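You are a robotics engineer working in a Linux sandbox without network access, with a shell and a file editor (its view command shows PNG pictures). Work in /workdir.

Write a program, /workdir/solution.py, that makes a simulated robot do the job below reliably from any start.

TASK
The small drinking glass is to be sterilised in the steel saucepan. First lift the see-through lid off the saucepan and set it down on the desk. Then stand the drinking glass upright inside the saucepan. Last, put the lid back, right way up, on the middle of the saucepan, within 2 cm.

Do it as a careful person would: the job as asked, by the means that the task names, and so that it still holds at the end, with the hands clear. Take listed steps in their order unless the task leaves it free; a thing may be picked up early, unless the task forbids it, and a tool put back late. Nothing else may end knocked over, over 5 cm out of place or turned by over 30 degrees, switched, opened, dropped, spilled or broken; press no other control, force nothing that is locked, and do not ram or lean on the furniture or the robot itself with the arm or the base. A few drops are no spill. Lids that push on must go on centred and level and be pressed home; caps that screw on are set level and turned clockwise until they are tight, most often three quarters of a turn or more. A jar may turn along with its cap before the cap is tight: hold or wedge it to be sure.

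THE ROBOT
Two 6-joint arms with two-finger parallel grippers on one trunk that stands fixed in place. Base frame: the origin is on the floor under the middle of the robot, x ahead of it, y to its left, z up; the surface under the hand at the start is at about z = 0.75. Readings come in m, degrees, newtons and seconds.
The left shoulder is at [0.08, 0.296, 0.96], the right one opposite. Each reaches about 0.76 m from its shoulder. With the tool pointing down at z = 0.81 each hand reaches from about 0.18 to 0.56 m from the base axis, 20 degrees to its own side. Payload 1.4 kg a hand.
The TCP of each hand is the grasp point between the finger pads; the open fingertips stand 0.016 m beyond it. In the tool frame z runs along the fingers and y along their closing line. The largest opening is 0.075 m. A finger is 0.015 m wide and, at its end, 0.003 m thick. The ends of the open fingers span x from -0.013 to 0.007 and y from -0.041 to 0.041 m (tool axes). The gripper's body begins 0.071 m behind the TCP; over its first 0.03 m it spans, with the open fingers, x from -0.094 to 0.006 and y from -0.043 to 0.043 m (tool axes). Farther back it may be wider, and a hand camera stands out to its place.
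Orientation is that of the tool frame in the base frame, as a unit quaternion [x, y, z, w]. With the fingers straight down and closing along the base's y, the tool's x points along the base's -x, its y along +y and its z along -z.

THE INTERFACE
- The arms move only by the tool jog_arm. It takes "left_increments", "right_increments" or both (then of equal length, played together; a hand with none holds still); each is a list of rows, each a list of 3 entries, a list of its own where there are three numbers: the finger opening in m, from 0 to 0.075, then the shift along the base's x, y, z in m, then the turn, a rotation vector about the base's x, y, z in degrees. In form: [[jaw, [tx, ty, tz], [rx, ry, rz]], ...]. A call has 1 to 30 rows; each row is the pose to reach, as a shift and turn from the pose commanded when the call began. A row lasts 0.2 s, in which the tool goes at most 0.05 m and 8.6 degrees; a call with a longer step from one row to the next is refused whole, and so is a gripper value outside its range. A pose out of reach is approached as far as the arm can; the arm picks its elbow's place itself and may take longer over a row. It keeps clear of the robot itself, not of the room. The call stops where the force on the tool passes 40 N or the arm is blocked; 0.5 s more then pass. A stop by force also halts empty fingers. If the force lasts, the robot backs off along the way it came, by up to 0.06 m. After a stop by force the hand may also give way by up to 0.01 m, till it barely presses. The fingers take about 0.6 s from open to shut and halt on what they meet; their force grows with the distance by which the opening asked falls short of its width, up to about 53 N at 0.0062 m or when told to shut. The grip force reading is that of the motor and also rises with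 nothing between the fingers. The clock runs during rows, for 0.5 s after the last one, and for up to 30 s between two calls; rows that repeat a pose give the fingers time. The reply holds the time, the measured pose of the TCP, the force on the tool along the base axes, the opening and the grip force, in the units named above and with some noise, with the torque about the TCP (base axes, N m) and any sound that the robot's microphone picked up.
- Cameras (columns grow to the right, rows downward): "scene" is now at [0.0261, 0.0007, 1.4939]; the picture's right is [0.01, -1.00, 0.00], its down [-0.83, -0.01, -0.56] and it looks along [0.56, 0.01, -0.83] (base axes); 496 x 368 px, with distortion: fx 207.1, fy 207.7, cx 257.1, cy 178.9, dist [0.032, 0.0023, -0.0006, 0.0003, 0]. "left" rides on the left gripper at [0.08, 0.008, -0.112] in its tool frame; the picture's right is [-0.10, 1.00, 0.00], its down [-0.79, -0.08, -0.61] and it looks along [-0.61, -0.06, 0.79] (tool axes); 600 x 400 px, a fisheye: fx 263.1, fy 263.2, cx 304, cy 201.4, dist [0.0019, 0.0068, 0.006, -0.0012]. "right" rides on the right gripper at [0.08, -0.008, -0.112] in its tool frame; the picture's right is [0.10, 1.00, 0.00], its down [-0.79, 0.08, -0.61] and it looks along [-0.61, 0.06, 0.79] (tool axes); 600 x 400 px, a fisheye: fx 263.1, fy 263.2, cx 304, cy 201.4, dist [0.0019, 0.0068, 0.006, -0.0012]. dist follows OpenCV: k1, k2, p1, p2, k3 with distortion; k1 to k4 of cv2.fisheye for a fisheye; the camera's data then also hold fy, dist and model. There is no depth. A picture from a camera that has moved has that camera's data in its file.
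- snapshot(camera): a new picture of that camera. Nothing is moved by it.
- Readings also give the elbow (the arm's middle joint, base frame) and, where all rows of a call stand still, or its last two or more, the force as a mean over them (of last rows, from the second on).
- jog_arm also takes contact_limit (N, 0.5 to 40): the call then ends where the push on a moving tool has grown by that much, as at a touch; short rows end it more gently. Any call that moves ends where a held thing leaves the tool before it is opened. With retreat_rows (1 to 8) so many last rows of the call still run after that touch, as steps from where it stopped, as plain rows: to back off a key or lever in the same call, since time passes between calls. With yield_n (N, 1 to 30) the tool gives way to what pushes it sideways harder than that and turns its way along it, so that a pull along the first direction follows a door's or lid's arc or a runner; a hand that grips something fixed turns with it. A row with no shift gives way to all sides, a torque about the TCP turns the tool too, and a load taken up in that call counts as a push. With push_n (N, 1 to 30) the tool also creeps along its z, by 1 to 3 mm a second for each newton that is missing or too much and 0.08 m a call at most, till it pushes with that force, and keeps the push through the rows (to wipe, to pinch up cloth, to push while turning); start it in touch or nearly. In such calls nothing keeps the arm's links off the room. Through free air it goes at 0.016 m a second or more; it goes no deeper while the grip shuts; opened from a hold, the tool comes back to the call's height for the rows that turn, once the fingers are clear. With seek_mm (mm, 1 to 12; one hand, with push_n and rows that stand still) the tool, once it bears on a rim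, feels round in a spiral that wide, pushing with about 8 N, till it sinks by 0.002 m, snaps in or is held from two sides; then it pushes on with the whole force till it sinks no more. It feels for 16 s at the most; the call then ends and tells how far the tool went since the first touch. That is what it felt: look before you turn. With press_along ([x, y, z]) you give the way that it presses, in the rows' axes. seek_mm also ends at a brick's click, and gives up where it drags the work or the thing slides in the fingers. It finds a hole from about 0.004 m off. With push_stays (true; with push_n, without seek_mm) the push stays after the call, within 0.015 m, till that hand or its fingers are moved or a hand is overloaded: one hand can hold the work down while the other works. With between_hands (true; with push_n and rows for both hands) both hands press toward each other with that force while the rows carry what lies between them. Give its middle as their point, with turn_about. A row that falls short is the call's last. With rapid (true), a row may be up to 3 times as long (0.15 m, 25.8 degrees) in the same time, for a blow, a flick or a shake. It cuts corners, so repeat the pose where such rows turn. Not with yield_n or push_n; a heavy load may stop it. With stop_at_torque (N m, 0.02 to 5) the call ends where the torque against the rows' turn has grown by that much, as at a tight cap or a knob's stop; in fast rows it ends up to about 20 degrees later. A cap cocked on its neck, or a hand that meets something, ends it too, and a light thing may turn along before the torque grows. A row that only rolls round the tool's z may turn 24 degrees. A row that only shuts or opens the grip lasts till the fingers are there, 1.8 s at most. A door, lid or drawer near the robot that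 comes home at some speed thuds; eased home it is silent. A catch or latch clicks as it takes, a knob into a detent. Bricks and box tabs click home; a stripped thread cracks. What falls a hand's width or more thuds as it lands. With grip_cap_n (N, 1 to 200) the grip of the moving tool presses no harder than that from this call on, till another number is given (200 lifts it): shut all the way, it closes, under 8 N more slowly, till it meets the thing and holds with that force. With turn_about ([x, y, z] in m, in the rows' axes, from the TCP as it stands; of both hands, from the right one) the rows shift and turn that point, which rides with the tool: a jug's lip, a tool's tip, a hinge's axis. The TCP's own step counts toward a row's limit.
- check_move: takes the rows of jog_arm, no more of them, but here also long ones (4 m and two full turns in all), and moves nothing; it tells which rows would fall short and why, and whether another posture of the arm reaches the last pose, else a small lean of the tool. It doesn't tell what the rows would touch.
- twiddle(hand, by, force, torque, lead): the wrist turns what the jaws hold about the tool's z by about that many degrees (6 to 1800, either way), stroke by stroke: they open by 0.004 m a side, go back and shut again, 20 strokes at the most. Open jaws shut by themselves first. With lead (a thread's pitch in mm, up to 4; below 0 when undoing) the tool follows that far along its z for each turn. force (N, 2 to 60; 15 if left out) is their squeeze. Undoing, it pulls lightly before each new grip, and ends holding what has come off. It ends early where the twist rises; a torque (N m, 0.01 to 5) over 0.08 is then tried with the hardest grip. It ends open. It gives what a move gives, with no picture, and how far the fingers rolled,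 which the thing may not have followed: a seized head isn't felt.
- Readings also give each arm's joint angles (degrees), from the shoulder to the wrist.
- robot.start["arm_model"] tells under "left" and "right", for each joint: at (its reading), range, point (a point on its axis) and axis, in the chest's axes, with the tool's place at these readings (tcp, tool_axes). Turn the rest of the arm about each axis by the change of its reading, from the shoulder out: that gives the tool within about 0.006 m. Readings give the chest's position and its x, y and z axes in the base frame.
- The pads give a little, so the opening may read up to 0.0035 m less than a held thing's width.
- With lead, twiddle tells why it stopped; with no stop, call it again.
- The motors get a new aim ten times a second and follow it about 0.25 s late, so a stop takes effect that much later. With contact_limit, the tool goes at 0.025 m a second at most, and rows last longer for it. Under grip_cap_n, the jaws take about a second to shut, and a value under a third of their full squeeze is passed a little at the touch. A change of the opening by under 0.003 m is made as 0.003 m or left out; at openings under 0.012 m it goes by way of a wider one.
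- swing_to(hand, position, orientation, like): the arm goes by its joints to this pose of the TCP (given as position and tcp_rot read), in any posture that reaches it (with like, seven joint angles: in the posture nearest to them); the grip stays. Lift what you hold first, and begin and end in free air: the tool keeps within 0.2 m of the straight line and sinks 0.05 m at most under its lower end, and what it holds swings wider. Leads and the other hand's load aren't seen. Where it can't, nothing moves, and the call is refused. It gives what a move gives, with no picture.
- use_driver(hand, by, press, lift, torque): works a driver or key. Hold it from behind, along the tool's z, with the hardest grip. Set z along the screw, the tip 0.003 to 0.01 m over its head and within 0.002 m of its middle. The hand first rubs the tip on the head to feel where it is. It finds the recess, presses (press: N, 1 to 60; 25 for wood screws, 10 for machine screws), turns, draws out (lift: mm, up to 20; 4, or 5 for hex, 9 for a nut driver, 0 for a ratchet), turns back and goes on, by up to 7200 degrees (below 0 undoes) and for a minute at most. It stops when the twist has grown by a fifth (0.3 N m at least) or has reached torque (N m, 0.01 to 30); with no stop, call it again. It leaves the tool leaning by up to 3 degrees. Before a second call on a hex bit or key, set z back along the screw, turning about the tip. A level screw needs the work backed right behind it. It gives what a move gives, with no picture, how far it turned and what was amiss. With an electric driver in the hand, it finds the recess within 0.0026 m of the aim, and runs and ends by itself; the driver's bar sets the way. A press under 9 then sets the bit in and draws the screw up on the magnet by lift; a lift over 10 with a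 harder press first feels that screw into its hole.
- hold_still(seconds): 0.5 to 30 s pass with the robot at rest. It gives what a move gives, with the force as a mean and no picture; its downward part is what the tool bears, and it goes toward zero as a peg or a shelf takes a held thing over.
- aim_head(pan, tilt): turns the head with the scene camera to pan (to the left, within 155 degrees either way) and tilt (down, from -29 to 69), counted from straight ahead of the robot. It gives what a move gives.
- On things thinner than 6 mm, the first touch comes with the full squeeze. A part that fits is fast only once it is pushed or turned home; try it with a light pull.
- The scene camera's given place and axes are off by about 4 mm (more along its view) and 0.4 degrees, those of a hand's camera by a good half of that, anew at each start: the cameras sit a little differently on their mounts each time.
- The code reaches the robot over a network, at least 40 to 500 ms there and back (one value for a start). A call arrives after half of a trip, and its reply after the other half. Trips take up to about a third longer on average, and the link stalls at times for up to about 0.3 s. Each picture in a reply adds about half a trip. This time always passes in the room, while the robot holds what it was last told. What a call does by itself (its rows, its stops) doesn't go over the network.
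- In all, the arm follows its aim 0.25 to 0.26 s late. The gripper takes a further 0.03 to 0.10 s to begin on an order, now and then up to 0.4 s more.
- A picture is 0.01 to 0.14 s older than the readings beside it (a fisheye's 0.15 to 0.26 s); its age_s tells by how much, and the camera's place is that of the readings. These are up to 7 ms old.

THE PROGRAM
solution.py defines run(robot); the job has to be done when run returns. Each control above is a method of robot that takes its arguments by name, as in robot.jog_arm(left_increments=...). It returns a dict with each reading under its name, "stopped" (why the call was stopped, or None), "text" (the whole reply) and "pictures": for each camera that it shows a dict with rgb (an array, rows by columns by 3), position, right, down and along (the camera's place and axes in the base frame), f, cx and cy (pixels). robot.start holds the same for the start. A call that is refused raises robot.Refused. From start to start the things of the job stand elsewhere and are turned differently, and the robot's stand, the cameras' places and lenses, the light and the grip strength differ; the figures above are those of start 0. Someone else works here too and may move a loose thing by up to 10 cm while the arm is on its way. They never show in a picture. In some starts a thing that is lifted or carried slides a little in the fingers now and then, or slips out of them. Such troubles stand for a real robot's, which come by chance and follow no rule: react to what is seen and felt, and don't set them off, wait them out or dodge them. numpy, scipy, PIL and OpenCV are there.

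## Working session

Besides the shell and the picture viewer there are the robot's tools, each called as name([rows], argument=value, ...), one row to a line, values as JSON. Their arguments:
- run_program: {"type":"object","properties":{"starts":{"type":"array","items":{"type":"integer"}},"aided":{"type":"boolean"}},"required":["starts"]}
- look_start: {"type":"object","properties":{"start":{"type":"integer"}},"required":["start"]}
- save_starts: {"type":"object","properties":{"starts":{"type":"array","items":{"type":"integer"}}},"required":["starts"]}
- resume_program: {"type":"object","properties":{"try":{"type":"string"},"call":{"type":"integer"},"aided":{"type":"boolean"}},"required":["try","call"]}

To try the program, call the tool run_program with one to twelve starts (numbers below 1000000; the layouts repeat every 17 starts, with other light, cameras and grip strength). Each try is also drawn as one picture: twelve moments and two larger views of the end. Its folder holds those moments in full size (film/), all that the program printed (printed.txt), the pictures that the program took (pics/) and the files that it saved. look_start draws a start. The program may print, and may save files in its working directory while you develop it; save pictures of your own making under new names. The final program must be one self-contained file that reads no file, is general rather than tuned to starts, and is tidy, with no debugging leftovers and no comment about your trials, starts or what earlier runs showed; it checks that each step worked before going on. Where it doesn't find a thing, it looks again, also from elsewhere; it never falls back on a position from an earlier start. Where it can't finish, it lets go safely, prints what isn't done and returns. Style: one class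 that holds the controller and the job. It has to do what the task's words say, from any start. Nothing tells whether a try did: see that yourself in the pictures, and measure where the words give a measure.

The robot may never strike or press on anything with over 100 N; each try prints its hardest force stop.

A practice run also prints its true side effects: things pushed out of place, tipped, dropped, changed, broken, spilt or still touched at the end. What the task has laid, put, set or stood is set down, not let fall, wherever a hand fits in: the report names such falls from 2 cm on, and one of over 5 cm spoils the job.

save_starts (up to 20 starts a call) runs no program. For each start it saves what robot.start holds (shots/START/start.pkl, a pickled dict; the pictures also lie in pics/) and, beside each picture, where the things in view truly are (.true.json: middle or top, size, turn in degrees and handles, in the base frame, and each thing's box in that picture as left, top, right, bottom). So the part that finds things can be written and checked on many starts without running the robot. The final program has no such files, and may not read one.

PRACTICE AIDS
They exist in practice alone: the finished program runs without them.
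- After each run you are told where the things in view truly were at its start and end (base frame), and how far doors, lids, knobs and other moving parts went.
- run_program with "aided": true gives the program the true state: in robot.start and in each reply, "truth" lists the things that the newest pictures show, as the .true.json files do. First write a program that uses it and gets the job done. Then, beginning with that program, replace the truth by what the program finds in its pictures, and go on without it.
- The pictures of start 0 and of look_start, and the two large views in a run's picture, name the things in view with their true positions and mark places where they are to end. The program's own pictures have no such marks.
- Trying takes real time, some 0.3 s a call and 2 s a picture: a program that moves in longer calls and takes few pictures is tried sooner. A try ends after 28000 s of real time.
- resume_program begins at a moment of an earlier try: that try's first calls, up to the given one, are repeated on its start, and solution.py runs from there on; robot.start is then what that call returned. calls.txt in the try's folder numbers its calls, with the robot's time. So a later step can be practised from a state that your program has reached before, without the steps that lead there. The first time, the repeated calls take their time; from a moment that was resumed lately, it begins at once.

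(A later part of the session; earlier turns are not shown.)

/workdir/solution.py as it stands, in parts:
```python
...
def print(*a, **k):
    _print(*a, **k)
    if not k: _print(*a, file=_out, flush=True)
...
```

```bash
cd /workdir && sed -n 330,620p dev/core.py
```

```text
    return [view.position + ray * (middle[2] - view.position[2]) / ray[2] for ray in rays]


def shows_desk(view, points):
    return sample(view.brown, project(view, points)) > 0.11


def shows_steel(view, rim):
    """Whether there is bright steel within a wide rim, rather than the desk."""
    return brighter(view, rim, 0.05, 0.125) > 0.8


def shows_lid_band(view, rim):
    """Whether a wide rim is the lid's broad band, rather than the saucepan's thin lip."""
    return brighter(view, fit_rim(view, PAN, rim, spans=(4, 3, 2, 1.5), tilt=0.02).centre, 0.082, 0.066) > 0.17


def find_pan(view, last_seen):
    """The saucepan.  A lid that lies askew blurs its rim, so a less clear one will do where it was last seen."""
    rims = rims_from_afar(view, PAN, DESK_MIDDLE + PAN.height * UP, DESK_REACH)
    if last_seen is not None:
        rims += rims_from_afar(view, PAN, at_height(last_seen, DESK_Z + PAN.height), 0.04, share=0.45)
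    return next((rim for rim in rims if shows_steel(view, rim)), None)


def find_lid(view, pan):
    """The lid on the desk, or else on the saucepan, where it may lie askew."""
    for rim in rims_from_afar(view, LID, DESK_MIDDLE + LID.height * UP, DESK_REACH):
        if apart(rim, pan) > 0.15 and not shows_steel(view, rim):
            return rim
    rims = [pan + LID_SEAT * UP] + rims_from_afar(view, LID, pan + LID_SEAT * UP, 0.08, share=0.5)
    return next((rim for rim in rims if shows_lid_band(view, rim)), None)


def find_glass(view, pan, lid):
    """The upright glass on the desk, or else in the open saucepan."""
    for rim in rims_from_afar(view, GLASS, DESK_MIDDLE + GLASS.height * UP, DESK_REACH, count=16):
        if apart(rim, [pan, lid]).min() > 0.1 and shows_desk(view, circle(rim, UP, 0.04)).mean() > 0.5:
            return rim
    if apart(lid, pan) < 0.1:
        return None
    return next(iter(rims_from_afar(view, GLASS, at_height(pan, DESK_Z + PAN_FLOOR + GLASS.height), 0.05)), None)


def find_handle(view, pan):
    """The way in which a bright bar stands out from the saucepan."""
    ways = circle(np.zeros(3), UP, 1.0, 180)
    stations = at_height(pan, DESK_Z + 0.085) + np.linspace(0.115, 0.24, 20)[:, None, None] * ways
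    middle, *flanks = [sample(view.white, project(view, stations + side * np.cross(ways, UP)))
                       for side in (0.0, -0.025, 0.025)]
    return ways[np.clip(middle - np.mean(flanks, 0), -1.0, 1.0).mean(0).argmax()]


class GlassIntoSaucepan:
    """Controller and job.  A step that finds something amiss raises RuntimeError;
    the robot then draws back, looks again and goes on from what it sees."""

    def __init__(self, robot):
        self.robot = robot
        self.state = dict(robot.start)
        chest = np.array(self.state["chest position"])
        self.arms = {hand: make_arm(self.state["arm_model"][hand], chest) for hand in HANDS}
        self.trim = {hand: Rotation.identity() for hand in HANDS}   # read turn = true turn * trim
        self.lag = {hand: np.zeros(6) for hand in HANDS}            # of the joints, beyond what is foreseen
        self.aim = {hand: self.reading(hand) for hand in HANDS}     # the pose commanded
        self.opening = {hand: OPEN for hand in HANDS}
        self.held = None
        self.pan = self.handle = self.lid = self.glass = self.desk = None
        self.lid_touched = self.glass_in = self.lid_back = False
        self.stance_in_use, self.failed_stances = None, []

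    # ----- moving -----

    def send(self, control, **arguments):
        reply = getattr(self.robot, control)(**arguments)
        self.state.update(reply)
        return reply

    def reading(self, hand):
        return np.array(self.state[hand + "_position"]), Rotation.from_quat(self.state[hand + "_tcp_rot"])

    def pose(self, hand):
        position, turn = self.reading(hand)
        return position, turn * self.trim[hand].inv()

    def jog(self, hand, positions, turns, **options):
        """Command a row of poses, with a few more before them if the first is far off."""
        start, facing = self.aim[hand]
        steps = np.hstack([positions - start, (turns * facing.inv()).as_rotvec(degrees=True)])
        more = min(4, int(max(np.linalg.norm(steps[0, :3]) / 0.025, np.linalg.norm(steps[0, 3:]) / 5.0)))
        steps = np.vstack([np.linspace(0.0, steps[0], more + 2)[1:-1], steps])
        rows = [[self.opening[hand], step[:3], step[3:]] for step in steps.tolist()]
        reply = self.send("jog_arm", **{hand + "_increments": rows + rows[-1:]}, **options)
        cut_short = reply["stopped"] or "out of reach" in reply["text"]
        self.aim[hand] = self.reading(hand) if cut_short else (positions[-1], turns[-1])
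        if self.holds(hand) and not self.is_gripping(hand, self.held.thing):
            lost, self.held = self.held.thing, None
            raise RuntimeError(f"the {lost.name} has left the fingers")
        if reply["stopped"]:
            raise RuntimeError(f"the {hand} arm was stopped: {reply['stopped']}")

    def holds(self, hand):
        return self.held is not None and self.held.hand == hand

    def glide(self, hand, position, turn, speed, borne=False):
        """Go along a straight line, each joint's command ahead by its friction and its sag under the load.

        Returns the angles by which the joints fall short in the end.
        """
        arm, (start, facing) = self.arms[hand], self.pose(hand)
        shift, spin = position - start, (turn * facing.inv()).as_rotvec()
        count = np.clip(np.ceil(1.5 * max(np.linalg.norm(shift) / (0.2 * speed), np.linalg.norm(spin) / 0.09)), 2, 25)
        shares = (1 - np.cos(np.linspace(0.0, np.pi, int(count) + 1)))[:, None] / 2
        turns = Rotation.from_rotvec(shares * spin) * facing * self.trim[hand]
        path, _ = joint_angles(arm, start + shares * shift, turns)
        ways = np.clip(np.diff(path, axis=0) / np.diff(shares, axis=0) / np.radians(0.15), -1.0, 1.0)
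        weight = self.held.thing.weight if self.holds(hand) and not borne else 0.0
        lead = FRICTION * ways + GIVE * weight * tool_poses(arm, path[1:])[2][..., 2] + self.lag[hand]
        self.jog(hand, *tool_poses(arm, np.clip(path[1:] + lead, *arm.limits.T))[:2])
        reached, facing = self.reading(hand)
        return path[-1] - joint_angles(arm, reached[None], facing)[0][0]

    def move(self, hand, position, turn, speed=0.15, within=0.015):
        """Go to a pose through free air, and learn the joints' lag till the hand is that close to it."""
        for _ in range(5):
            short = self.glide(hand, position, turn, speed)
            reached, facing = self.pose(hand)
            miss = np.linalg.norm(position - reached)
            arrived = miss < within and (turn * facing.inv()).magnitude() < 0.012 + 2 * within
            self.lag[hand] = np.clip(self.lag[hand] + (0.25 if arrived else 0.6) * short, -0.04, 0.04)
            if arrived:
                return
        if miss > within + 0.01:
            raise RuntimeError(f"the {hand} hand stays {100 * miss:.0f} cm short of its place")

    def set_fingers(self, hand, opening, squeeze=200):
        self.opening[hand] = opening
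        position, turn = self.aim[hand]
        self.jog(hand, np.array([position] * 5), Rotation.concatenate([turn] * 5), grip_cap_n=squeeze)

    def is_gripping(self, hand, thing):
        return abs(self.state[hand + "_gripper_width"] - thing.width) < 0.25 * thing.width

    def rise(self, hand):
        """Bring a hand straight up out of the work, and then to travel height."""
        position, turn = self.pose(hand)
        lift = min(0.05, TRAVEL_Z - 0.03 - position[2])
        if lift > 0.01:
            self.move(hand, stand_off(position, turn, 0.1 * lift, lift), turn, speed=0.06)
        if lift > -0.02:
            self.move(hand, at_height(stand_off(position, turn, 0.035, 0.0), TRAVEL_Z), turn, speed=0.1)

    def park(self, hand):
        """Take an empty hand out of the head camera's view of the desk."""
        side = np.sign(self.arms[hand].base[1])
        place = at_height(self.arms[hand].base + [0.23, 0.08 * side, 0.0], DESK_Z + 0.35)
        if np.linalg.norm(self.pose(hand)[0] - place) > 0.02:
            self.rise(hand)
            self.opening[hand] = OPEN
            self.move(hand, place, tool_turn(18.0 * side, 45.0))

    # ----- planning -----

    def bearing(self, hand, point):
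        way = point - self.arms[hand].base
        return np.degrees(np.arctan2(way[1], way[0]))

    def obstacles(self, but):
        """What stands in the work space, as upright tubes, but for one thing."""
        tubes = [(*self.pan[:2], PAN_BORE, 0.09, DESK_Z + 0.097)]
        tubes += [(*(self.pan + reach * self.handle)[:2], -1.0, 0.015, DESK_Z + 0.1)
                  for reach in np.linspace(0.1, HANDLE_REACH, 12)]
        if but is not LID:
            tubes += [(*self.lid[:2], -1.0, radius, self.lid[2] + up) for radius, up in ((0.09, 0.015), (0.02, 0.045))]
        if but is not GLASS and not self.glass_in:
            tubes.append((*self.glass[:2], -1.0, 0.03, self.glass[2]))
        return tubes

    def room_on_desk(self, thing):
        """Spots on the desk, with the gap that a thing there would leave to the others and to any clutter."""
        spots = level_grid(DESK_MIDDLE, 0.7, 0.005)
        own = self.lid if thing is LID else self.glass
        bare = shows_desk(self.desk, spots) | (apart(spots, own) < thing.radius + 0.02)
        to_clutter = 0.005 * cv2.distanceTransform(bare.astype(np.uint8), cv2.DIST_L2, 5)[::2, ::2].ravel()
        spots = spots[::2, ::2].reshape(-1, 3)
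        to_others = clearance(spots[:, None], self.obstacles(but=thing)) * (apart(spots, self.pan) > PAN.radius)
        return spots, to_others - thing.radius, to_clutter - thing.radius

    def stance(self, hand, lean, point, ways, obstacles, opening=OPEN):
        """The best heading for a hand of this lean at a point, and its cost.

        ways are the places (back, up) from the point that the hand has to reach as well.
        """
        arm, turns = self.arms[hand], tool_turn(self.bearing(hand, point) + SWINGS, lean)
        places = np.array([stand_off(point, turns, back, up) for back, up in ((0.0, 0.0), *ways)])
        read_turns = Rotation.concatenate([turns * self.trim[hand]] * len(places))
        angles, miss = joint_angles(arm, places.reshape(-1, 3), read_turns)
        room = np.degrees(np.minimum(angles - arm.limits[:, 0], arm.limits[:, 1] - angles).min(1))
        strain = ((np.maximum(0.0, 20 - room) / 12) ** 2 + (np.maximum(0.0, 60 - np.degrees(angles[:, 2])) / 12) ** 2
                  + 100 * (miss > 0.002)).reshape(len(places), -1).max(0)
        outline = places[:, :, None] + hand_points(opening) @ turns.as_matrix().transpose(0, 2, 1)
        gap = np.minimum(clearance(outline, obstacles), outline[..., 2].min(-1) - DESK_Z).min(0)
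        cost = (((lean - 24) / 18) ** 2 + (SWINGS / 40) ** 2 + strain
                + (np.maximum(0.0, 0.025 - gap) / 0.008) ** 2 + 100 * (gap < -0.004))
        for failed in self.failed_stances:
            if failed.hand == hand and apart(failed.point, point) < 0.02:
                cost += 0.8 * (np.abs(SWINGS - failed.swing) < 10)
        best = cost.argmin()
        return Record(hand=hand, lean=lean, swing=SWINGS[best], point=point, turn=turns[best], cost=cost[best])

    def stance_at(self, hand, lean, thing, rim):
        """For taking the lid or the glass, or for setting it down, with its rim at this place."""
        point = rim + thing.grip * UP
        ways = (thing.hover, (0.0, 0.03), (0.04, TRAVEL_Z - point[2]))
        return self.stance(hand, lean, point, ways, self.obstacles(but=thing))

    def stance_in_pan(self, hand, lean):
        """For standing the glass in the saucepan, in its middle or a little beyond or short of it."""
        outward = unit(at_height(self.pan - self.arms[hand].base, 0.0))
        middle = at_height(self.pan, DESK_Z + PAN_FLOOR + GLASS.height + GLASS.grip)
        options = []
        for beyond in (0.0, 0.01, -0.01, 0.02):
            option = self.stance(hand, lean, middle + beyond * outward, ((0.008, 0.05), (0.03, 0.11)),
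                                 self.obstacles(but=GLASS), opening=0.066)
            option.cost += 40 * abs(beyond)
            options.append(option)
        return min(options, key=lambda option: option.cost)

    def stance_on_pan(self, hand, lean):
        """For putting the lid back.

        A lid taken at a flat angle hides the saucepan from the hand's camera, so for a far
        saucepan it is better taken more steeply and tipped a little at the last.
        """
        options = []
        for tip in (0, 5, 10, 15):
            option = self.stance_at(hand, lean + tip, LID, self.pan + LID_SEAT * UP)
            option.cost += 0.15 * tip + 10 * (lean > 45)
            options.append(option)
        return min(options, key=lambda option: option.cost)

    def stance_aside(self, hand, lean, thing):
        """For setting the lid or the glass down on a bare part of the desk."""
        spots, to_others, to_clutter = self.room_on_desk(thing)
        cost = ((np.maximum(0.0, 0.09 - to_others) / 0.03) ** 2 + (np.maximum(0.0, 0.06 - to_clutter) / 0.02) ** 2
                + ((apart(spots, self.arms[hand].base) - 0.34) / 0.1) ** 2 + 3 * apart(spots, self.pan)
                + 300 * (np.minimum(to_others, to_clutter) < 0.015))
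        if thing is LID and not self.glass_in:
            cost += (np.maximum(0.0, 0.27 - apart(spots, self.glass)) / 0.05) ** 2
        options = []
        for _ in range(3):
            best = cost.argmin()
            options.append(self.stance_at(hand, lean, thing, spots[best] + thing.height * UP))
            options[-1].cost += cost[best] / 3
            cost[apart(spots, spots[best]) < 0.07] = np.inf
        return min(options, key=lambda option: option.cost)

    def stance_to_put(self, hand, lean, thing):
        """For putting a thing where the job wants it next."""
        if thing is GLASS:
            return self.stance_in_pan(hand, lean)
        return self.stance_on_pan(hand, lean) if self.glass_in else self.stance_aside(hand, lean, LID)

    def stance_to_take(self, thing, rim):
        """The hand and lean that serve best both for taking a thing and for putting it down."""
        takes = [self.stance_at(hand, lean, thing, rim) for hand in HANDS for lean in LEANS]
        return min(takes, key=lambda take: take.cost + (
            self.stance_to_put(take.hand, take.lean, thing).cost if take.cost < 100 else 1000))

    def adopt(self, stance):
        if stance.cost >= 100:
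            raise RuntimeError(f"the {stance.hand} hand has no clear way to {stance.point.round(2)}")
        self.stance_in_use = stance
        return stance

    # ----- seeing -----

    def look(self, camera):
        view = make_view(self.send("snapshot", camera=camera)["pictures"][camera])
        if camera in HANDS:
            position, turn = self.pose(camera)
            mend = turn * self.reading(camera)[1].inv()
            view.position, view.turn = position + mend.apply(view.position - position), mend * view.turn
            for side in (-1, 1):
                hide(view, position + turn.apply(finger_points(self.state[camera + "_gripper_width"], side)))
            hide(view, position + turn.apply([[x, y, z] for x in (-0.09, 0.01) for y in (-0.06, 0.0, 0.06)
                                              for z in (-0.068, -0.1)]))
        return view

    def level_by(self, hand, rim):
        """Learn the hand's true tilt from a rim that lies level, and mend the rim's place by it."""
```

```bash
cd /workdir && sed -n 620,900p dev/core.py
```

```text
        """Learn the hand's true tilt from a rim that lies level, and mend the rim's place by it."""
        position, turn = self.pose(hand)
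        mend = turn_between(rim.normal, UP)
        self.trim[hand] = (mend * turn).inv() * self.reading(hand)[1]
        rim.centre, rim.normal = position + mend.apply(rim.centre - position), UP

    def sight(self, hand, thing, guess, leeway, level=False, if_hidden=None):
        """Find a thing with a hand's camera, level by it if asked, and make sure it is still where it was."""
        rim = find_rim(self.look(hand), thing, guess, 0.13) or if_hidden
        if rim is None:
            raise RuntimeError(f"the {hand} camera does not find the {thing.name}")
        if level:
            self.level_by(hand, rim)
        if apart(rim.centre, guess) > leeway:
            raise RuntimeError(f"the {thing.name} is {100 * apart(rim.centre, guess):.0f} cm from where it was seen")
        return rim

    def sight_held(self, view):
        """Find the held thing's rim and keep how it sits in the fingers."""
        position, turn = self.pose(self.held.hand)
        rim = Record(centre=position + turn.apply(self.held.centre), normal=turn.apply(self.held.normal))
        if looks_into(view.position, rim, self.held.thing.steep):
            rim = find_rim(view, self.held.thing, rim.centre, 0.015, rise=0.012, support=0.4) or rim
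        self.held.centre, self.held.normal = turn.inv().apply([rim.centre - position, rim.normal])
        return rim

    def sight_pan_past_held(self, leeway):
        """Find the held thing and the saucepan in one picture."""
        view = self.look(self.held.hand)
        own = self.sight_held(view)
        if self.held.thing is LID:
            band = np.array([circle(own.centre + up * own.normal, own.normal, radius, 48)
                             for radius, up in ((0.09, 0.0), (0.078, 0.004), (0.078, -LID.height))])
            for index in range(48):
                hide(view, band[:, [index - 1, index]].reshape(-1, 3), margin=2)
            knob = [circle(own.centre + up * own.normal, own.normal, LID.width / 2) for up in (0.016, 0.045)]
            hide(view, np.concatenate(knob))
        pan = find_rim(view, PAN, self.pan, 0.13)
        if pan is None:
            raise RuntimeError(f"the {self.held.hand} camera does not find the saucepan")
        self.level_by(self.held.hand, pan)
        moved, self.pan = apart(pan.centre, self.pan), pan.centre
        if moved > leeway:
            raise RuntimeError(f"the saucepan is {100 * moved:.0f} cm from where it was seen")

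    def read_desk(self, view, last_resort=False):
        """Find saucepan, lid and glass in a picture of the whole desk; tell whether all are found.

        As a last resort, a lid that shows nowhere is sought on the saucepan, where a hand can look closely.
        """
        pan = find_pan(view, self.pan)
        lid = None if pan is None else find_lid(view, pan)
        if pan is None or (lid is None and not last_resort):
            return False
        lid = pan + LID_SEAT * UP if lid is None else lid
        if not self.glass_in:
            glass = find_glass(view, pan, lid)
            if glass is None:
                return False
            self.glass, self.glass_in = glass, apart(glass, pan) < PAN_BORE
        self.desk, self.pan, self.handle, self.lid = view, pan, find_handle(view, pan), lid
        return True

    def is_covered(self):
        return apart(self.lid, self.pan) < 0.1

    def survey(self):
        """Look over the desk with the head, and then with each hand, till all is found."""
        for hand in HANDS:
            self.park(hand)
        for pan, tilt in HEAD_AIMS:
            self.send("aim_head", pan=pan, tilt=tilt)
            if self.read_desk(self.look("scene")):
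                return
        for hand in HANDS:
            lookout = np.array([0.3, 0.4 * self.arms[hand].base[1], DESK_Z + 0.35])
            self.move(hand, lookout, tool_turn(0.5 * self.bearing(hand, DESK_MIDDLE), 15.0))
            found = self.read_desk(self.look(hand))
            self.park(hand)
            if found:
                return
        if not self.read_desk(self.look("scene"), last_resort=True):
            raise RuntimeError("the saucepan, the lid and the upright glass are not all found")

    # ----- handling -----

    def pick(self, thing, rim_centre):
        """Grasp a thing under the eye of the hand's camera and lift it clear."""
        stance = self.adopt(self.stance_to_take(thing, rim_centre))
        hand, turn = stance.hand, stance.turn
        may_lie_askew = self.lid_touched and self.is_covered()
        hover = stand_off(stance.point, turn, *thing.hover)
        if hover[2] < TRAVEL_Z - 0.01:
            self.move(hand, at_height(hover, TRAVEL_Z), turn)
        self.move(hand, hover, turn)
        rim = self.sight(hand, thing, rim_centre, 0.08 if self.desk.fisheye else 0.04, level=not may_lie_askew)
        self.move(hand, stand_off(grasp_point(thing, rim), turn, *NEAR), turn, speed=0.06, within=0.005)
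        rim = self.sight(hand, thing, rim.centre, 0.02, level=not may_lie_askew)
        for _ in range(3):
            self.move(hand, stand_off(grasp_point(thing, rim), turn, 0.002, 0.0), turn, speed=0.04, within=0.002)
            position, facing = self.pose(hand)
            if looks_into(position + facing.apply(EYE), rim, thing.steep):
                rim = self.sight(hand, thing, rim.centre, 0.015, if_hidden=rim)
            if np.linalg.norm(stand_off(grasp_point(thing, rim), turn, 0.002, 0.0) - position) < 0.004:
                break
        else:
            raise RuntimeError(f"the fingers do not come to rest round the {thing.name}")
        self.lid_touched = True
        self.set_fingers(hand, 0.0, thing.squeeze)
        if not self.is_gripping(hand, thing):
            raise RuntimeError(f"the fingers have missed the {thing.name}")
        centre, normal = facing.inv().apply([rim.centre - position, rim.normal])
        self.held = Record(hand=hand, thing=thing, taken=stance, centre=centre, normal=normal, setbacks=0)
        self.move(hand, position + 0.026 * UP, turn, speed=0.025, within=0.006)
        self.sight_held(self.look(hand))
        if apart(rim_centre, self.pan) > 0.1:
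            self.slide_clear(rim_centre)

    def slide_clear(self, place):
        """Take the held thing, still low over its place, out from beside the saucepan or under its handle."""
        spots, to_others, to_clutter = self.room_on_desk(self.held.thing)
        if to_others[apart(spots, place).argmin()] < 0.03:
            cost = (apart(spots, place) + 5 * np.maximum(0.0, 0.04 - to_others) + 0.5 * np.maximum(0.0, -to_clutter)
                    + (apart(spots, place) > 0.12))
            position, turn = self.pose(self.held.hand)
            self.move(self.held.hand, position + at_height(spots[cost.argmin()] - place, 0.0), turn, speed=0.04)

    def holding_pose(self, rim_centre, turn):
        """The hand's pose, close to this turn, that holds the thing with its rim there, as level as reach allows."""
        hand = self.held.hand
        leaning = Rotation.from_rotvec(np.outer(np.arange(16), [0.0, -1.0, 0.0]), degrees=True)
        turns = turn_between(turn.apply(self.held.normal), UP) * turn * leaning
        positions = rim_centre - turns.apply(self.held.centre)
        angles, miss = joint_angles(self.arms[hand], positions, turns * self.trim[hand])
        best = (np.maximum(0.0, EASY_BEND - angles[:, 2]) + 50 * np.maximum(0.0, miss - 0.002)).argmin()
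        return positions[best], turns[best]

    def carry(self, stance, back):
        """Take the held thing over all that stands on the desk, to above a stance and back from it."""
        self.rise(stance.hand)
        rim = at_height(stand_off(stance.point, stance.turn, back, 0.0), TRAVEL_Z - self.held.thing.grip)
        self.move(stance.hand, *self.holding_pose(rim, stance.turn), speed=0.12, within=0.008)

    def set_down(self, rim_centre, turn, opening=OPEN):
        """Lower the held thing till it is borne, take its weight off the arm, let go and draw back."""
        hand, thing = self.held.hand, self.held.thing
        self.move(hand, *self.holding_pose(rim_centre + 0.02 * UP, turn), speed=0.04, within=0.003)
        for _ in range(3):
            self.sight_held(self.look(hand))
            position, turn = self.holding_pose(rim_centre, turn)
            if apart(position, self.pose(hand)[0]) < 0.003:
                break
            self.move(hand, position + 0.02 * UP, turn, speed=0.03, within=0.002)
        for height in np.arange(0.008, -0.03, -0.005):
            self.glide(hand, position + height * UP, turn, 0.02)
            if height < 0 and self.pose(hand)[0][2] - (position[2] + height) > 0.005:
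                break
        else:
            raise RuntimeError(f"nothing bears the {thing.name}")
        position, turn = self.pose(hand)
        self.glide(hand, position - 0.002 * UP, turn, 0.003, borne=True)
        self.held = None
        self.set_fingers(hand, opening)
        self.move(hand, stand_off(position, turn, 0.006, 0.045), turn, speed=0.05)
        self.move(hand, stand_off(position, turn, *thing.hover), turn, speed=0.08)

    def put_at(self, stance):
        spot = stance.point - self.held.thing.grip * UP
        self.carry(stance, 0.0)
        self.move(stance.hand, *self.holding_pose(spot + 0.04 * UP, stance.turn), speed=0.08)
        self.set_down(spot, stance.turn)

    # ----- the job -----

    def set_aside(self):
        """Set the held thing down on the desk."""
        self.put_at(self.adopt(self.stance_aside(self.held.hand, self.held.taken.lean, self.held.thing)))

    def put_back(self):
        """Set the held thing down where it was taken from."""
        self.put_at(self.held.taken)

    def stand_glass(self):
        """Stand the held glass in the open saucepan."""
        hand = self.held.hand
        put = self.adopt(self.stance_in_pan(hand, self.held.taken.lean))
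        offset = at_height(put.point - self.pan, PAN_FLOOR + GLASS.height - PAN.height)
        self.carry(put, 0.06)
        self.sight_pan_past_held(0.04)
        for back, up, within in ((0.03, 0.11, 0.006), (0.01, 0.05, 0.004)):
            rim = stand_off(self.pan + offset, put.turn, back, up)
            self.move(hand, *self.holding_pose(rim, put.turn), speed=0.06, within=within)
            self.sight_pan_past_held(0.02)
        self.set_down(self.pan + offset, put.turn, opening=0.069)
        glass = find_rim(self.look(hand), GLASS, self.pan + offset, 0.055, rise=0.012)
        if glass is None or angle(glass.normal, UP) > 12:
            raise RuntimeError("the glass is not seen upright in the saucepan")
        self.glass_in = True

    def seat_lid(self):
        """Put the held lid on the middle of the saucepan."""
        hand = self.held.hand
        put = self.adopt(self.stance_on_pan(hand, self.held.taken.lean))
        self.carry(put, 0.07)
        self.sight_pan_past_held(0.04)
        short_of_pan = stand_off(self.pan, put.turn, 0.035, 0.045)
        self.move(hand, *self.holding_pose(short_of_pan, put.turn), speed=0.04, within=0.003)
        self.sight_pan_past_held(0.02)
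        self.move(hand, *self.holding_pose(self.pan + 0.032 * UP, put.turn), speed=0.03, within=0.003)
        self.set_down(self.pan + LID_SEAT * UP, put.turn)
        lid = self.sight(hand, LID, self.pan + LID_SEAT * UP, 0.015)
        if angle(lid.normal, UP) > 2.8:
            raise RuntimeError("the lid lies askew on the saucepan")
        self.lid_back = True

    def draw_back(self):
        """After a setback: open the fingers that hold nothing and raise both hands."""
        for hand in HANDS:
            if not self.holds(hand) and self.opening[hand] < GLASS.width:
                self.set_fingers(hand, 0.069)
            self.rise(hand)

    def advance(self):
        """Do the next step of the job; tell whether all is done."""
        self.draw_back()
        if not self.held:
            self.survey()
            self.lid_back = self.lid_back and apart(self.lid, self.pan) < 0.02
            if self.lid_back:
                return True
            if self.glass_in or self.is_covered():
                self.pick(LID, self.lid)
            else:
                self.pick(GLASS, self.glass)
        if self.held.setbacks > 1 or (self.held.thing is LID and not self.glass_in):
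            self.set_aside()
        elif self.held.thing is GLASS:
            self.stand_glass()
        else:
            self.seat_lid()
        return False

    def attempt(self, step):
        """Do a step, and bear in mind what went wrong in it."""
        self.stance_in_use = None
        try:
            return step()
        except (RuntimeError, self.robot.Refused) as setback:
            print(f"Setback: {setback}.")
            if self.stance_in_use:
                self.failed_stances.append(self.stance_in_use)
            if self.held:
                self.held.setbacks += 1
            return False

    def give_up(self):
        """Set down what is held, take the hands away and tell what is left undone."""
        for step in (self.set_aside, self.put_back, self.put_back):
            self.attempt(self.draw_back)
            if self.held:
                self.attempt(step)
        for hand in HANDS:
            if not self.holds(hand):
                self.attempt(lambda: self.park(hand))
        if self.lid_back:
            print("Not done: the last look over the desk has not borne out that the lid is back on.")
        elif self.glass_in:
            print("Not done: the glass stands in the saucepan, but the lid is not back on.")
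        else:
            print("Not done: the glass does not stand in the saucepan, and the lid is not put back over it.")

    def run(self):
        for _ in range(ROUNDS):
            if self.attempt(self.advance):
                print("Done: the glass stands in the saucepan and the lid is back on.")
                return
        self.give_up()


def run(robot):
    GlassIntoSaucepan(robot).run()
```

```bash
cd /workdir && cp dev/core.py solution.py && python3 -c "import ast,sys; ast.parse(open('solution.py').read()); print('ok')" && grep -n "truth\|open(\|pickle\|imwrite" solution.py; md5sum solution.py dev/core.py
```

```text
ok
7c8e69ee35d6dc5d339cdd17dceb9821  solution.py
7c8e69ee35d6dc5d339cdd17dceb9821  dev/core.py
```

run_program(starts=[204,205,206,207,208,209,210,211,212,213,214,215], aided=false)

```text
start 204: the program ran to its end; ended at 170 s after 97 calls; force stops 0; side effects: none; picture: runs/022_start204/film.png
truly, at the start (base frame, m): saucepan lid middle [0.572, 0.131, 0.865], turned 38.0 degrees; repair desk top [0.672, 0.1, 0.75], turned -90.0 degrees; small glass middle [0.314, 0.006, 0.786], turned -21.0 degrees; saucepan top [0.572, 0.131, 0.755], turned 38.0 degrees; saucepan middle [0.638, 0.182, 0.799], turned 38.0 degrees
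truly, at the end (base frame, m): saucepan lid middle [0.573, 0.132, 0.866], turned 39.0 degrees; repair desk top [0.672, 0.1, 0.75], turned -90.0 degrees; small glass middle [0.583, 0.13, 0.791], turned 9.0 degrees; saucepan top [0.572, 0.131, 0.755], turned 38.0 degrees; saucepan middle [0.638, 0.182, 0.799], turned 38.0 degrees
truly, parts that move: lid latch turns from 0 (shut) to 60 (open) degrees: -0 at the start, -0 to -0 on the way, -0 at the end; cook lever slides from 0 (shut) to 12 (open) mm: -0 at the start, -0 to -0 on the way, -0 at the end; power bank button slides from 0 (shut) to 1 (open) mm: -0 at the start, -0 to -0 on the way, -0 at the end
Done: the glass stands in the saucepan and the lid is back on.

start 205: the program ran to its end; ended at 233 s after 102 calls; force stops 0; side effects: none; picture: runs/022_start205/film.png
truly, at the start (base frame, m): saucepan lid middle [0.512, 0.025, 0.865], turned -92.0 degrees; repair desk top [0.622, 0.1, 0.75], turned -90.0 degrees; small glass middle [0.345, -0.14, 0.786], turned -126.0 degrees; saucepan top [0.512, 0.025, 0.755], turned -92.0 degrees; saucepan middle [0.509, -0.058, 0.799], turned -92.0 degrees; microfibre cloth middle [0.596, -0.38, 0.772], its own corners [[0.626, -0.292, 0.753], [0.708, -0.46, 0.757], [0.566, -0.461, 0.759], [0.538, -0.3, 0.753]], 38% lying open
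truly, at the end (base frame, m): saucepan lid middle [0.512, 0.026, 0.866], turned -95.0 degrees; repair desk top [0.622, 0.1, 0.75], turned -90.0 degrees; small glass middle [0.521, 0.02, 0.791], turned -104.0 degrees; saucepan top [0.512, 0.025, 0.755], turned -92.0 degrees; saucepan middle [0.509, -0.058, 0.799], turned -92.0 degrees; microfibre cloth middle [0.596, -0.38, 0.772], its own corners [[0.626, -0.292, 0.753], [0.708, -0.46, 0.757], [0.566, -0.461, 0.759], [0.538, -0.3, 0.753]], 38% lying open
truly, parts that move: lid latch turns from 0 (shut) to 60 (open) degrees: -0 at the start, -0 to -0 on the way, -0 at the end; cook lever slides from 0 (shut) to 12 (open) mm: -0 at the start, -0 to -0 on the way, -0 at the end; power bank button slides from 0 (shut) to 1 (open) mm: -0 at the start, -0 to -0 on the way, -0 at the end
Setback: the lid is 7 cm from where it was seen.
Done: the glass stands in the saucepan and the lid is back on.

start 206: the program ran to its end; ended at 168 s after 96 calls; force stops 0; side effects: none; picture: runs/022_start206/film.png
truly, at the start (base frame, m): saucepan lid middle [0.41, 0.146, 0.865], turned 2.0 degrees; repair desk top [0.622, 0.1, 0.75], turned -90.0 degrees; small glass middle [0.407, -0.082, 0.786], turned 46.0 degrees; saucepan top [0.41, 0.146, 0.755], turned 2.0 degrees; saucepan middle [0.493, 0.15, 0.799], turned 2.0 degrees
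truly, at the end (base frame, m): saucepan lid middle [0.412, 0.147, 0.866], turned 2.0 degrees; repair desk top [0.622, 0.1, 0.75], turned -90.0 degrees; small glass middle [0.416, 0.144, 0.791], turned 75.0 degrees; saucepan top [0.41, 0.147, 0.755], turned 2.0 degrees; saucepan middle [0.493, 0.15, 0.799], turned 2.0 degrees; microfibre cloth middle [0.596, -0.38, 0.772], its own corners [[0.626, -0.292, 0.753], [0.708, -0.46, 0.757], [0.566, -0.461, 0.759], [0.538, -0.3, 0.753]], 38% lying open
truly, parts that move: lid latch turns from 0 (shut) to 60 (open) degrees: -0 at the start, -0 to -0 on the way, -0 at the end; pen button slides from 0 (shut) to 5 (open) mm: -0 at the start, -0 to -0 on the way, -0 at the end
Done: the glass stands in the saucepan and the lid is back on.

start 207: the program ran to its end; ended at 203 s after 97 calls; force stops 0; side effects: none; picture: runs/022_start207/film.png
truly, at the start (base frame, m): saucepan lid middle [0.528, 0.174, 0.865], turned -142.0 degrees; repair desk top [0.622, 0.1, 0.75], turned -90.0 degrees; small glass middle [0.265, -0.179, 0.786], turned 110.0 degrees; saucepan top [0.528, 0.174, 0.755], turned -142.0 degrees; saucepan middle [0.463, 0.122, 0.799], turned -142.0 degrees
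truly, at the end (base frame, m): saucepan lid middle [0.529, 0.175, 0.866], turned -138.0 degrees; repair desk top [0.622, 0.1, 0.75], turned -90.0 degrees; small glass middle [0.535, 0.173, 0.791], turned 162.0 degrees; saucepan top [0.528, 0.174, 0.755], turned -142.0 degrees; saucepan middle [0.463, 0.122, 0.799], turned -142.0 degrees
truly, parts that move: lid latch turns from 0 (shut) to 60 (open) degrees: -0 at the start, -0 to -0 on the way, -0 at the end; cook lever slides from 0 (shut) to 12 (open) mm: -0 at the start, -0 to -0 on the way, -0 at the end; pen button slides from 0 (shut) to 5 (open) mm: -0 at the start, -0 to -0 on the way, -0 at the end
Done: the glass stands in the saucepan and the lid is back on.

start 208: the program ran to its end; ended at 199 s after 95 calls; force stops 0; side effects: none; picture: runs/022_start208/film.png
truly, at the start (base frame, m): saucepan lid middle [0.564, 0.11, 0.865], turned 136.0 degrees; repair desk top [0.672, 0.1, 0.75], turned -90.0 degrees; small glass middle [0.272, -0.077, 0.786], turned 69.0 degrees; saucepan top [0.564, 0.11, 0.755], turned 136.0 degrees; saucepan middle [0.504, 0.168, 0.799], turned 136.0 degrees
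truly, at the end (base frame, m): saucepan lid middle [0.564, 0.109, 0.865], turned 136.0 degrees; repair desk top [0.672, 0.1, 0.75], turned -90.0 degrees; small glass middle [0.578, 0.104, 0.791], turned 108.0 degrees; saucepan top [0.564, 0.11, 0.755], turned 136.0 degrees; saucepan middle [0.504, 0.167, 0.799], turned 136.0 degrees
truly, parts that move: lid latch turns from 0 (shut) to 60 (open) degrees: -0 at the start, -0 to -0 on the way, -0 at the end; cook lever slides from 0 (shut) to 12 (open) mm: -0 at the start, -0 to -0 on the way, -0 at the end
Done: the glass stands in the saucepan and the lid is back on.

start 209: the program ran to its end; ended at 183 s after 103 calls; force stops 0; side effects: none; picture: runs/022_start209/film.png
truly, at the start (base frame, m): saucepan lid middle [0.609, 0.135, 0.865], turned -84.0 degrees; repair desk top [0.672, 0.1, 0.75], turned -90.0 degrees; small glass middle [0.42, -0.023, 0.786], turned 123.0 degrees; saucepan top [0.609, 0.135, 0.755], turned -84.0 degrees; saucepan middle [0.617, 0.052, 0.799], turned -84.0 degrees
truly, at the end (base frame, m): saucepan lid middle [0.61, 0.134, 0.866], turned -82.0 degrees; repair desk top [0.672, 0.1, 0.75], turned -90.0 degrees; small glass middle [0.627, 0.13, 0.791], turned 143.0 degrees; saucepan top [0.609, 0.135, 0.755], turned -84.0 degrees; saucepan middle [0.617, 0.052, 0.799], turned -84.0 degrees
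truly, parts that move: lid latch turns from 0 (shut) to 60 (open) degrees: -0 at the start, -0 to -0 on the way, -0 at the end; cook lever slides from 0 (shut) to 12 (open) mm: -0 at the start, -0 to -0 on the way, -0 at the end; power bank button slides from 0 (shut) to 1 (open) mm: -0 at the start, -0 to -0 on the way, -0 at the end; rice cooker lid turns from 0 (shut) to 93 (open) degrees: -0 at the start, -0 to -0 on the way, -0 at the end
Done: the glass stands in the saucepan and the lid is back on.

start 210: the program ran to its end; ended at 215 s after 102 calls; force stops 0; side effects: none; picture: runs/022_start210/film.png
truly, at the start (base frame, m): saucepan lid middle [0.547, 0.162, 0.865], turned 1.0 degrees; repair desk top [0.722, 0.1, 0.75], turned -90.0 degrees; small glass middle [0.389, -0.078, 0.786], turned 69.0 degrees; saucepan top [0.547, 0.162, 0.755], turned 1.0 degrees; saucepan middle [0.63, 0.163, 0.799], turned 1.0 degrees
truly, at the end (base frame, m): saucepan lid middle [0.547, 0.161, 0.866], turned 0.0 degrees; repair desk top [0.722, 0.1, 0.75], turned -90.0 degrees; small glass middle [0.563, 0.16, 0.791], turned 102.0 degrees; saucepan top [0.547, 0.162, 0.755], turned 1.0 degrees; saucepan middle [0.63, 0.163, 0.799], turned 1.0 degrees
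truly, parts that move: pen button slides from 0 (shut) to 5 (open) mm: -0 at the start, -0 to -0 on the way, -0 at the end; lid latch turns from 0 (shut) to 60 (open) degrees: -0 at the start, -0 to -0 on the way, -0 at the end
Done: the glass stands in the saucepan and the lid is back on.

start 211: the program ran to its end; ended at 188 s after 95 calls; force stops 0; side effects: none; picture: runs/022_start211/film.png
truly, at the start (base frame, m): saucepan lid middle [0.41, 0.062, 0.865], turned 111.0 degrees; repair desk top [0.622, 0.1, 0.75], turned -90.0 degrees; small glass middle [0.28, -0.12, 0.786], turned 151.0 degrees; saucepan top [0.41, 0.062, 0.755], turned 111.0 degrees; saucepan middle [0.38, 0.139, 0.799], turned 111.0 degrees; microfibre cloth middle [0.596, -0.38, 0.772], its own corners [[0.626, -0.292, 0.753], [0.708, -0.46, 0.757], [0.566, -0.461, 0.759], [0.538, -0.3, 0.753]], 38% lying open
truly, at the end (base frame, m): saucepan lid middle [0.41, 0.061, 0.865], turned 111.0 degrees; repair desk top [0.622, 0.1, 0.75], turned -90.0 degrees; small glass middle [0.414, 0.066, 0.791], turned 149.0 degrees; saucepan top [0.41, 0.062, 0.755], turned 111.0 degrees; saucepan middle [0.38, 0.139, 0.799], turned 111.0 degrees; microfibre cloth middle [0.596, -0.38, 0.772], its own corners [[0.626, -0.292, 0.753], [0.708, -0.46, 0.757], [0.566, -0.461, 0.759], [0.538, -0.3, 0.753]], 38% lying open
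truly, parts that move: lid latch turns from 0 (shut) to 60 (open) degrees: -0 at the start, -0 to -0 on the way, -0 at the end
Done: the glass stands in the saucepan and the lid is back on.

start 212: the program ran to its end; ended at 182 s after 100 calls; force stops 0; side effects: none; picture: runs/022_start212/film.png
truly, at the start (base frame, m): saucepan lid middle [0.535, 0.19, 0.865], turned 96.0 degrees; small glass middle [0.508, -0.112, 0.786], turned 144.0 degrees; saucepan top [0.535, 0.19, 0.755], turned 96.0 degrees; saucepan middle [0.526, 0.273, 0.799], turned 96.0 degrees
truly, at the end (base frame, m): saucepan lid middle [0.536, 0.188, 0.866], turned 97.0 degrees; repair desk top [0.672, 0.15, 0.75], turned -90.0 degrees; small glass middle [0.556, 0.185, 0.791], turned 173.0 degrees; saucepan top [0.536, 0.19, 0.755], turned 97.0 degrees; saucepan middle [0.526, 0.273, 0.799], turned 97.0 degrees
truly, parts that move: lid latch turns from 0 (shut) to 60 (open) degrees: -0 at the start, -0 to -0 on the way, -0 at the end; cook lever slides from 0 (shut) to 12 (open) mm: -0 at the start, -0 to -0 on the way, -0 at the end; pen button slides from 0 (shut) to 5 (open) mm: -0 at the start, -0 to -0 on the way, -0 at the end
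Done: the glass stands in the saucepan and the lid is back on.

start 213: the program ran to its end; ended at 192 s after 101 calls; force stops 0; side effects: none; picture: runs/022_start213/film.png
truly, at the start (base frame, m): saucepan lid middle [0.484, 0.005, 0.865], turned -90.0 degrees; repair desk top [0.672, 0.05, 0.75], turned -90.0 degrees; small glass middle [0.299, -0.098, 0.786], turned -68.0 degrees; saucepan top [0.484, 0.005, 0.755], turned -90.0 degrees; saucepan middle [0.484, -0.078, 0.799], turned -90.0 degrees
truly, at the end (base frame, m): saucepan lid middle [0.484, 0.004, 0.866], turned -89.0 degrees; repair desk top [0.672, 0.05, 0.75], turned -90.0 degrees; small glass middle [0.488, 0.008, 0.791], turned -72.0 degrees; saucepan top [0.484, 0.005, 0.755], turned -90.0 degrees; saucepan middle [0.484, -0.078, 0.799], turned -90.0 degrees
truly, parts that move: lid latch turns from 0 (shut) to 60 (open) degrees: -0 at the start, -0 to -0 on the way, -0 at the end; power bank button slides from 0 (shut) to 1 (open) mm: -0 at the start, -0 to -0 on the way, -0 at the end
Done: the glass stands in the saucepan and the lid is back on.

start 214: the program ran to its end; ended at 175 s after 98 calls; force stops 0; side effects: none; picture: runs/022_start214/film.png
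truly, at the start (base frame, m): saucepan lid middle [0.604, -0.087, 0.865], turned 103.0 degrees; repair desk top [0.672, 0.05, 0.75], turned -90.0 degrees; small glass middle [0.328, -0.09, 0.786], turned -104.0 degrees; saucepan top [0.604, -0.087, 0.755], turned 103.0 degrees; saucepan middle [0.585, -0.006, 0.799], turned 103.0 degrees
truly, at the end (base frame, m): saucepan lid middle [0.605, -0.086, 0.866], turned 105.0 degrees; repair desk top [0.672, 0.05, 0.75], turned -90.0 degrees; small glass middle [0.62, -0.081, 0.791], turned -121.0 degrees; saucepan top [0.604, -0.087, 0.755], turned 103.0 degrees; saucepan middle [0.585, -0.006, 0.799], turned 103.0 degrees
truly, parts that move: lid latch turns from 0 (shut) to 60 (open) degrees: -0 at the start, -0 to -0 on the way, -0 at the end; rice cooker lid turns from 0 (shut) to 93 (open) degrees: -0 at the start, -0 to -0 on the way, -0 at the end; cook lever slides from 0 (shut) to 12 (open) mm: -0 at the start, -0 to -0 on the way, -0 at the end
Done: the glass stands in the saucepan and the lid is back on.

start 215: the program ran to its end; ended at 228 s after 102 calls; force stops 0; side effects: none; picture: runs/022_start215/film.png
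truly, at the start (base frame, m): saucepan lid middle [0.669, 0.02, 0.865], turned 137.0 degrees; repair desk top [0.722, 0.05, 0.75], turned -90.0 degrees; small glass middle [0.359, -0.164, 0.786], turned -148.0 degrees; saucepan middle [0.608, 0.076, 0.799], turned 137.0 degrees
truly, at the end (base frame, m): saucepan lid middle [0.668, 0.021, 0.865], turned 133.0 degrees; repair desk top [0.722, 0.05, 0.75], turned -90.0 degrees; small glass middle [0.676, 0.018, 0.791], turned -115.0 degrees; saucepan middle [0.608, 0.076, 0.799], turned 137.0 degrees
truly, parts that move: lid latch turns from 0 (shut) to 60 (open) degrees: -0 at the start, -0 to -0 on the way, -0 at the end; cook lever slides from 0 (shut) to 12 (open) mm: -0 at the start, -0 to -0 on the way, -0 at the end; rice cooker lid turns from 0 (shut) to 93 (open) degrees: -0 at the start, -0 to -0 on the way, -0 at the end
Done: the glass stands in the saucepan and the lid is back on.
```

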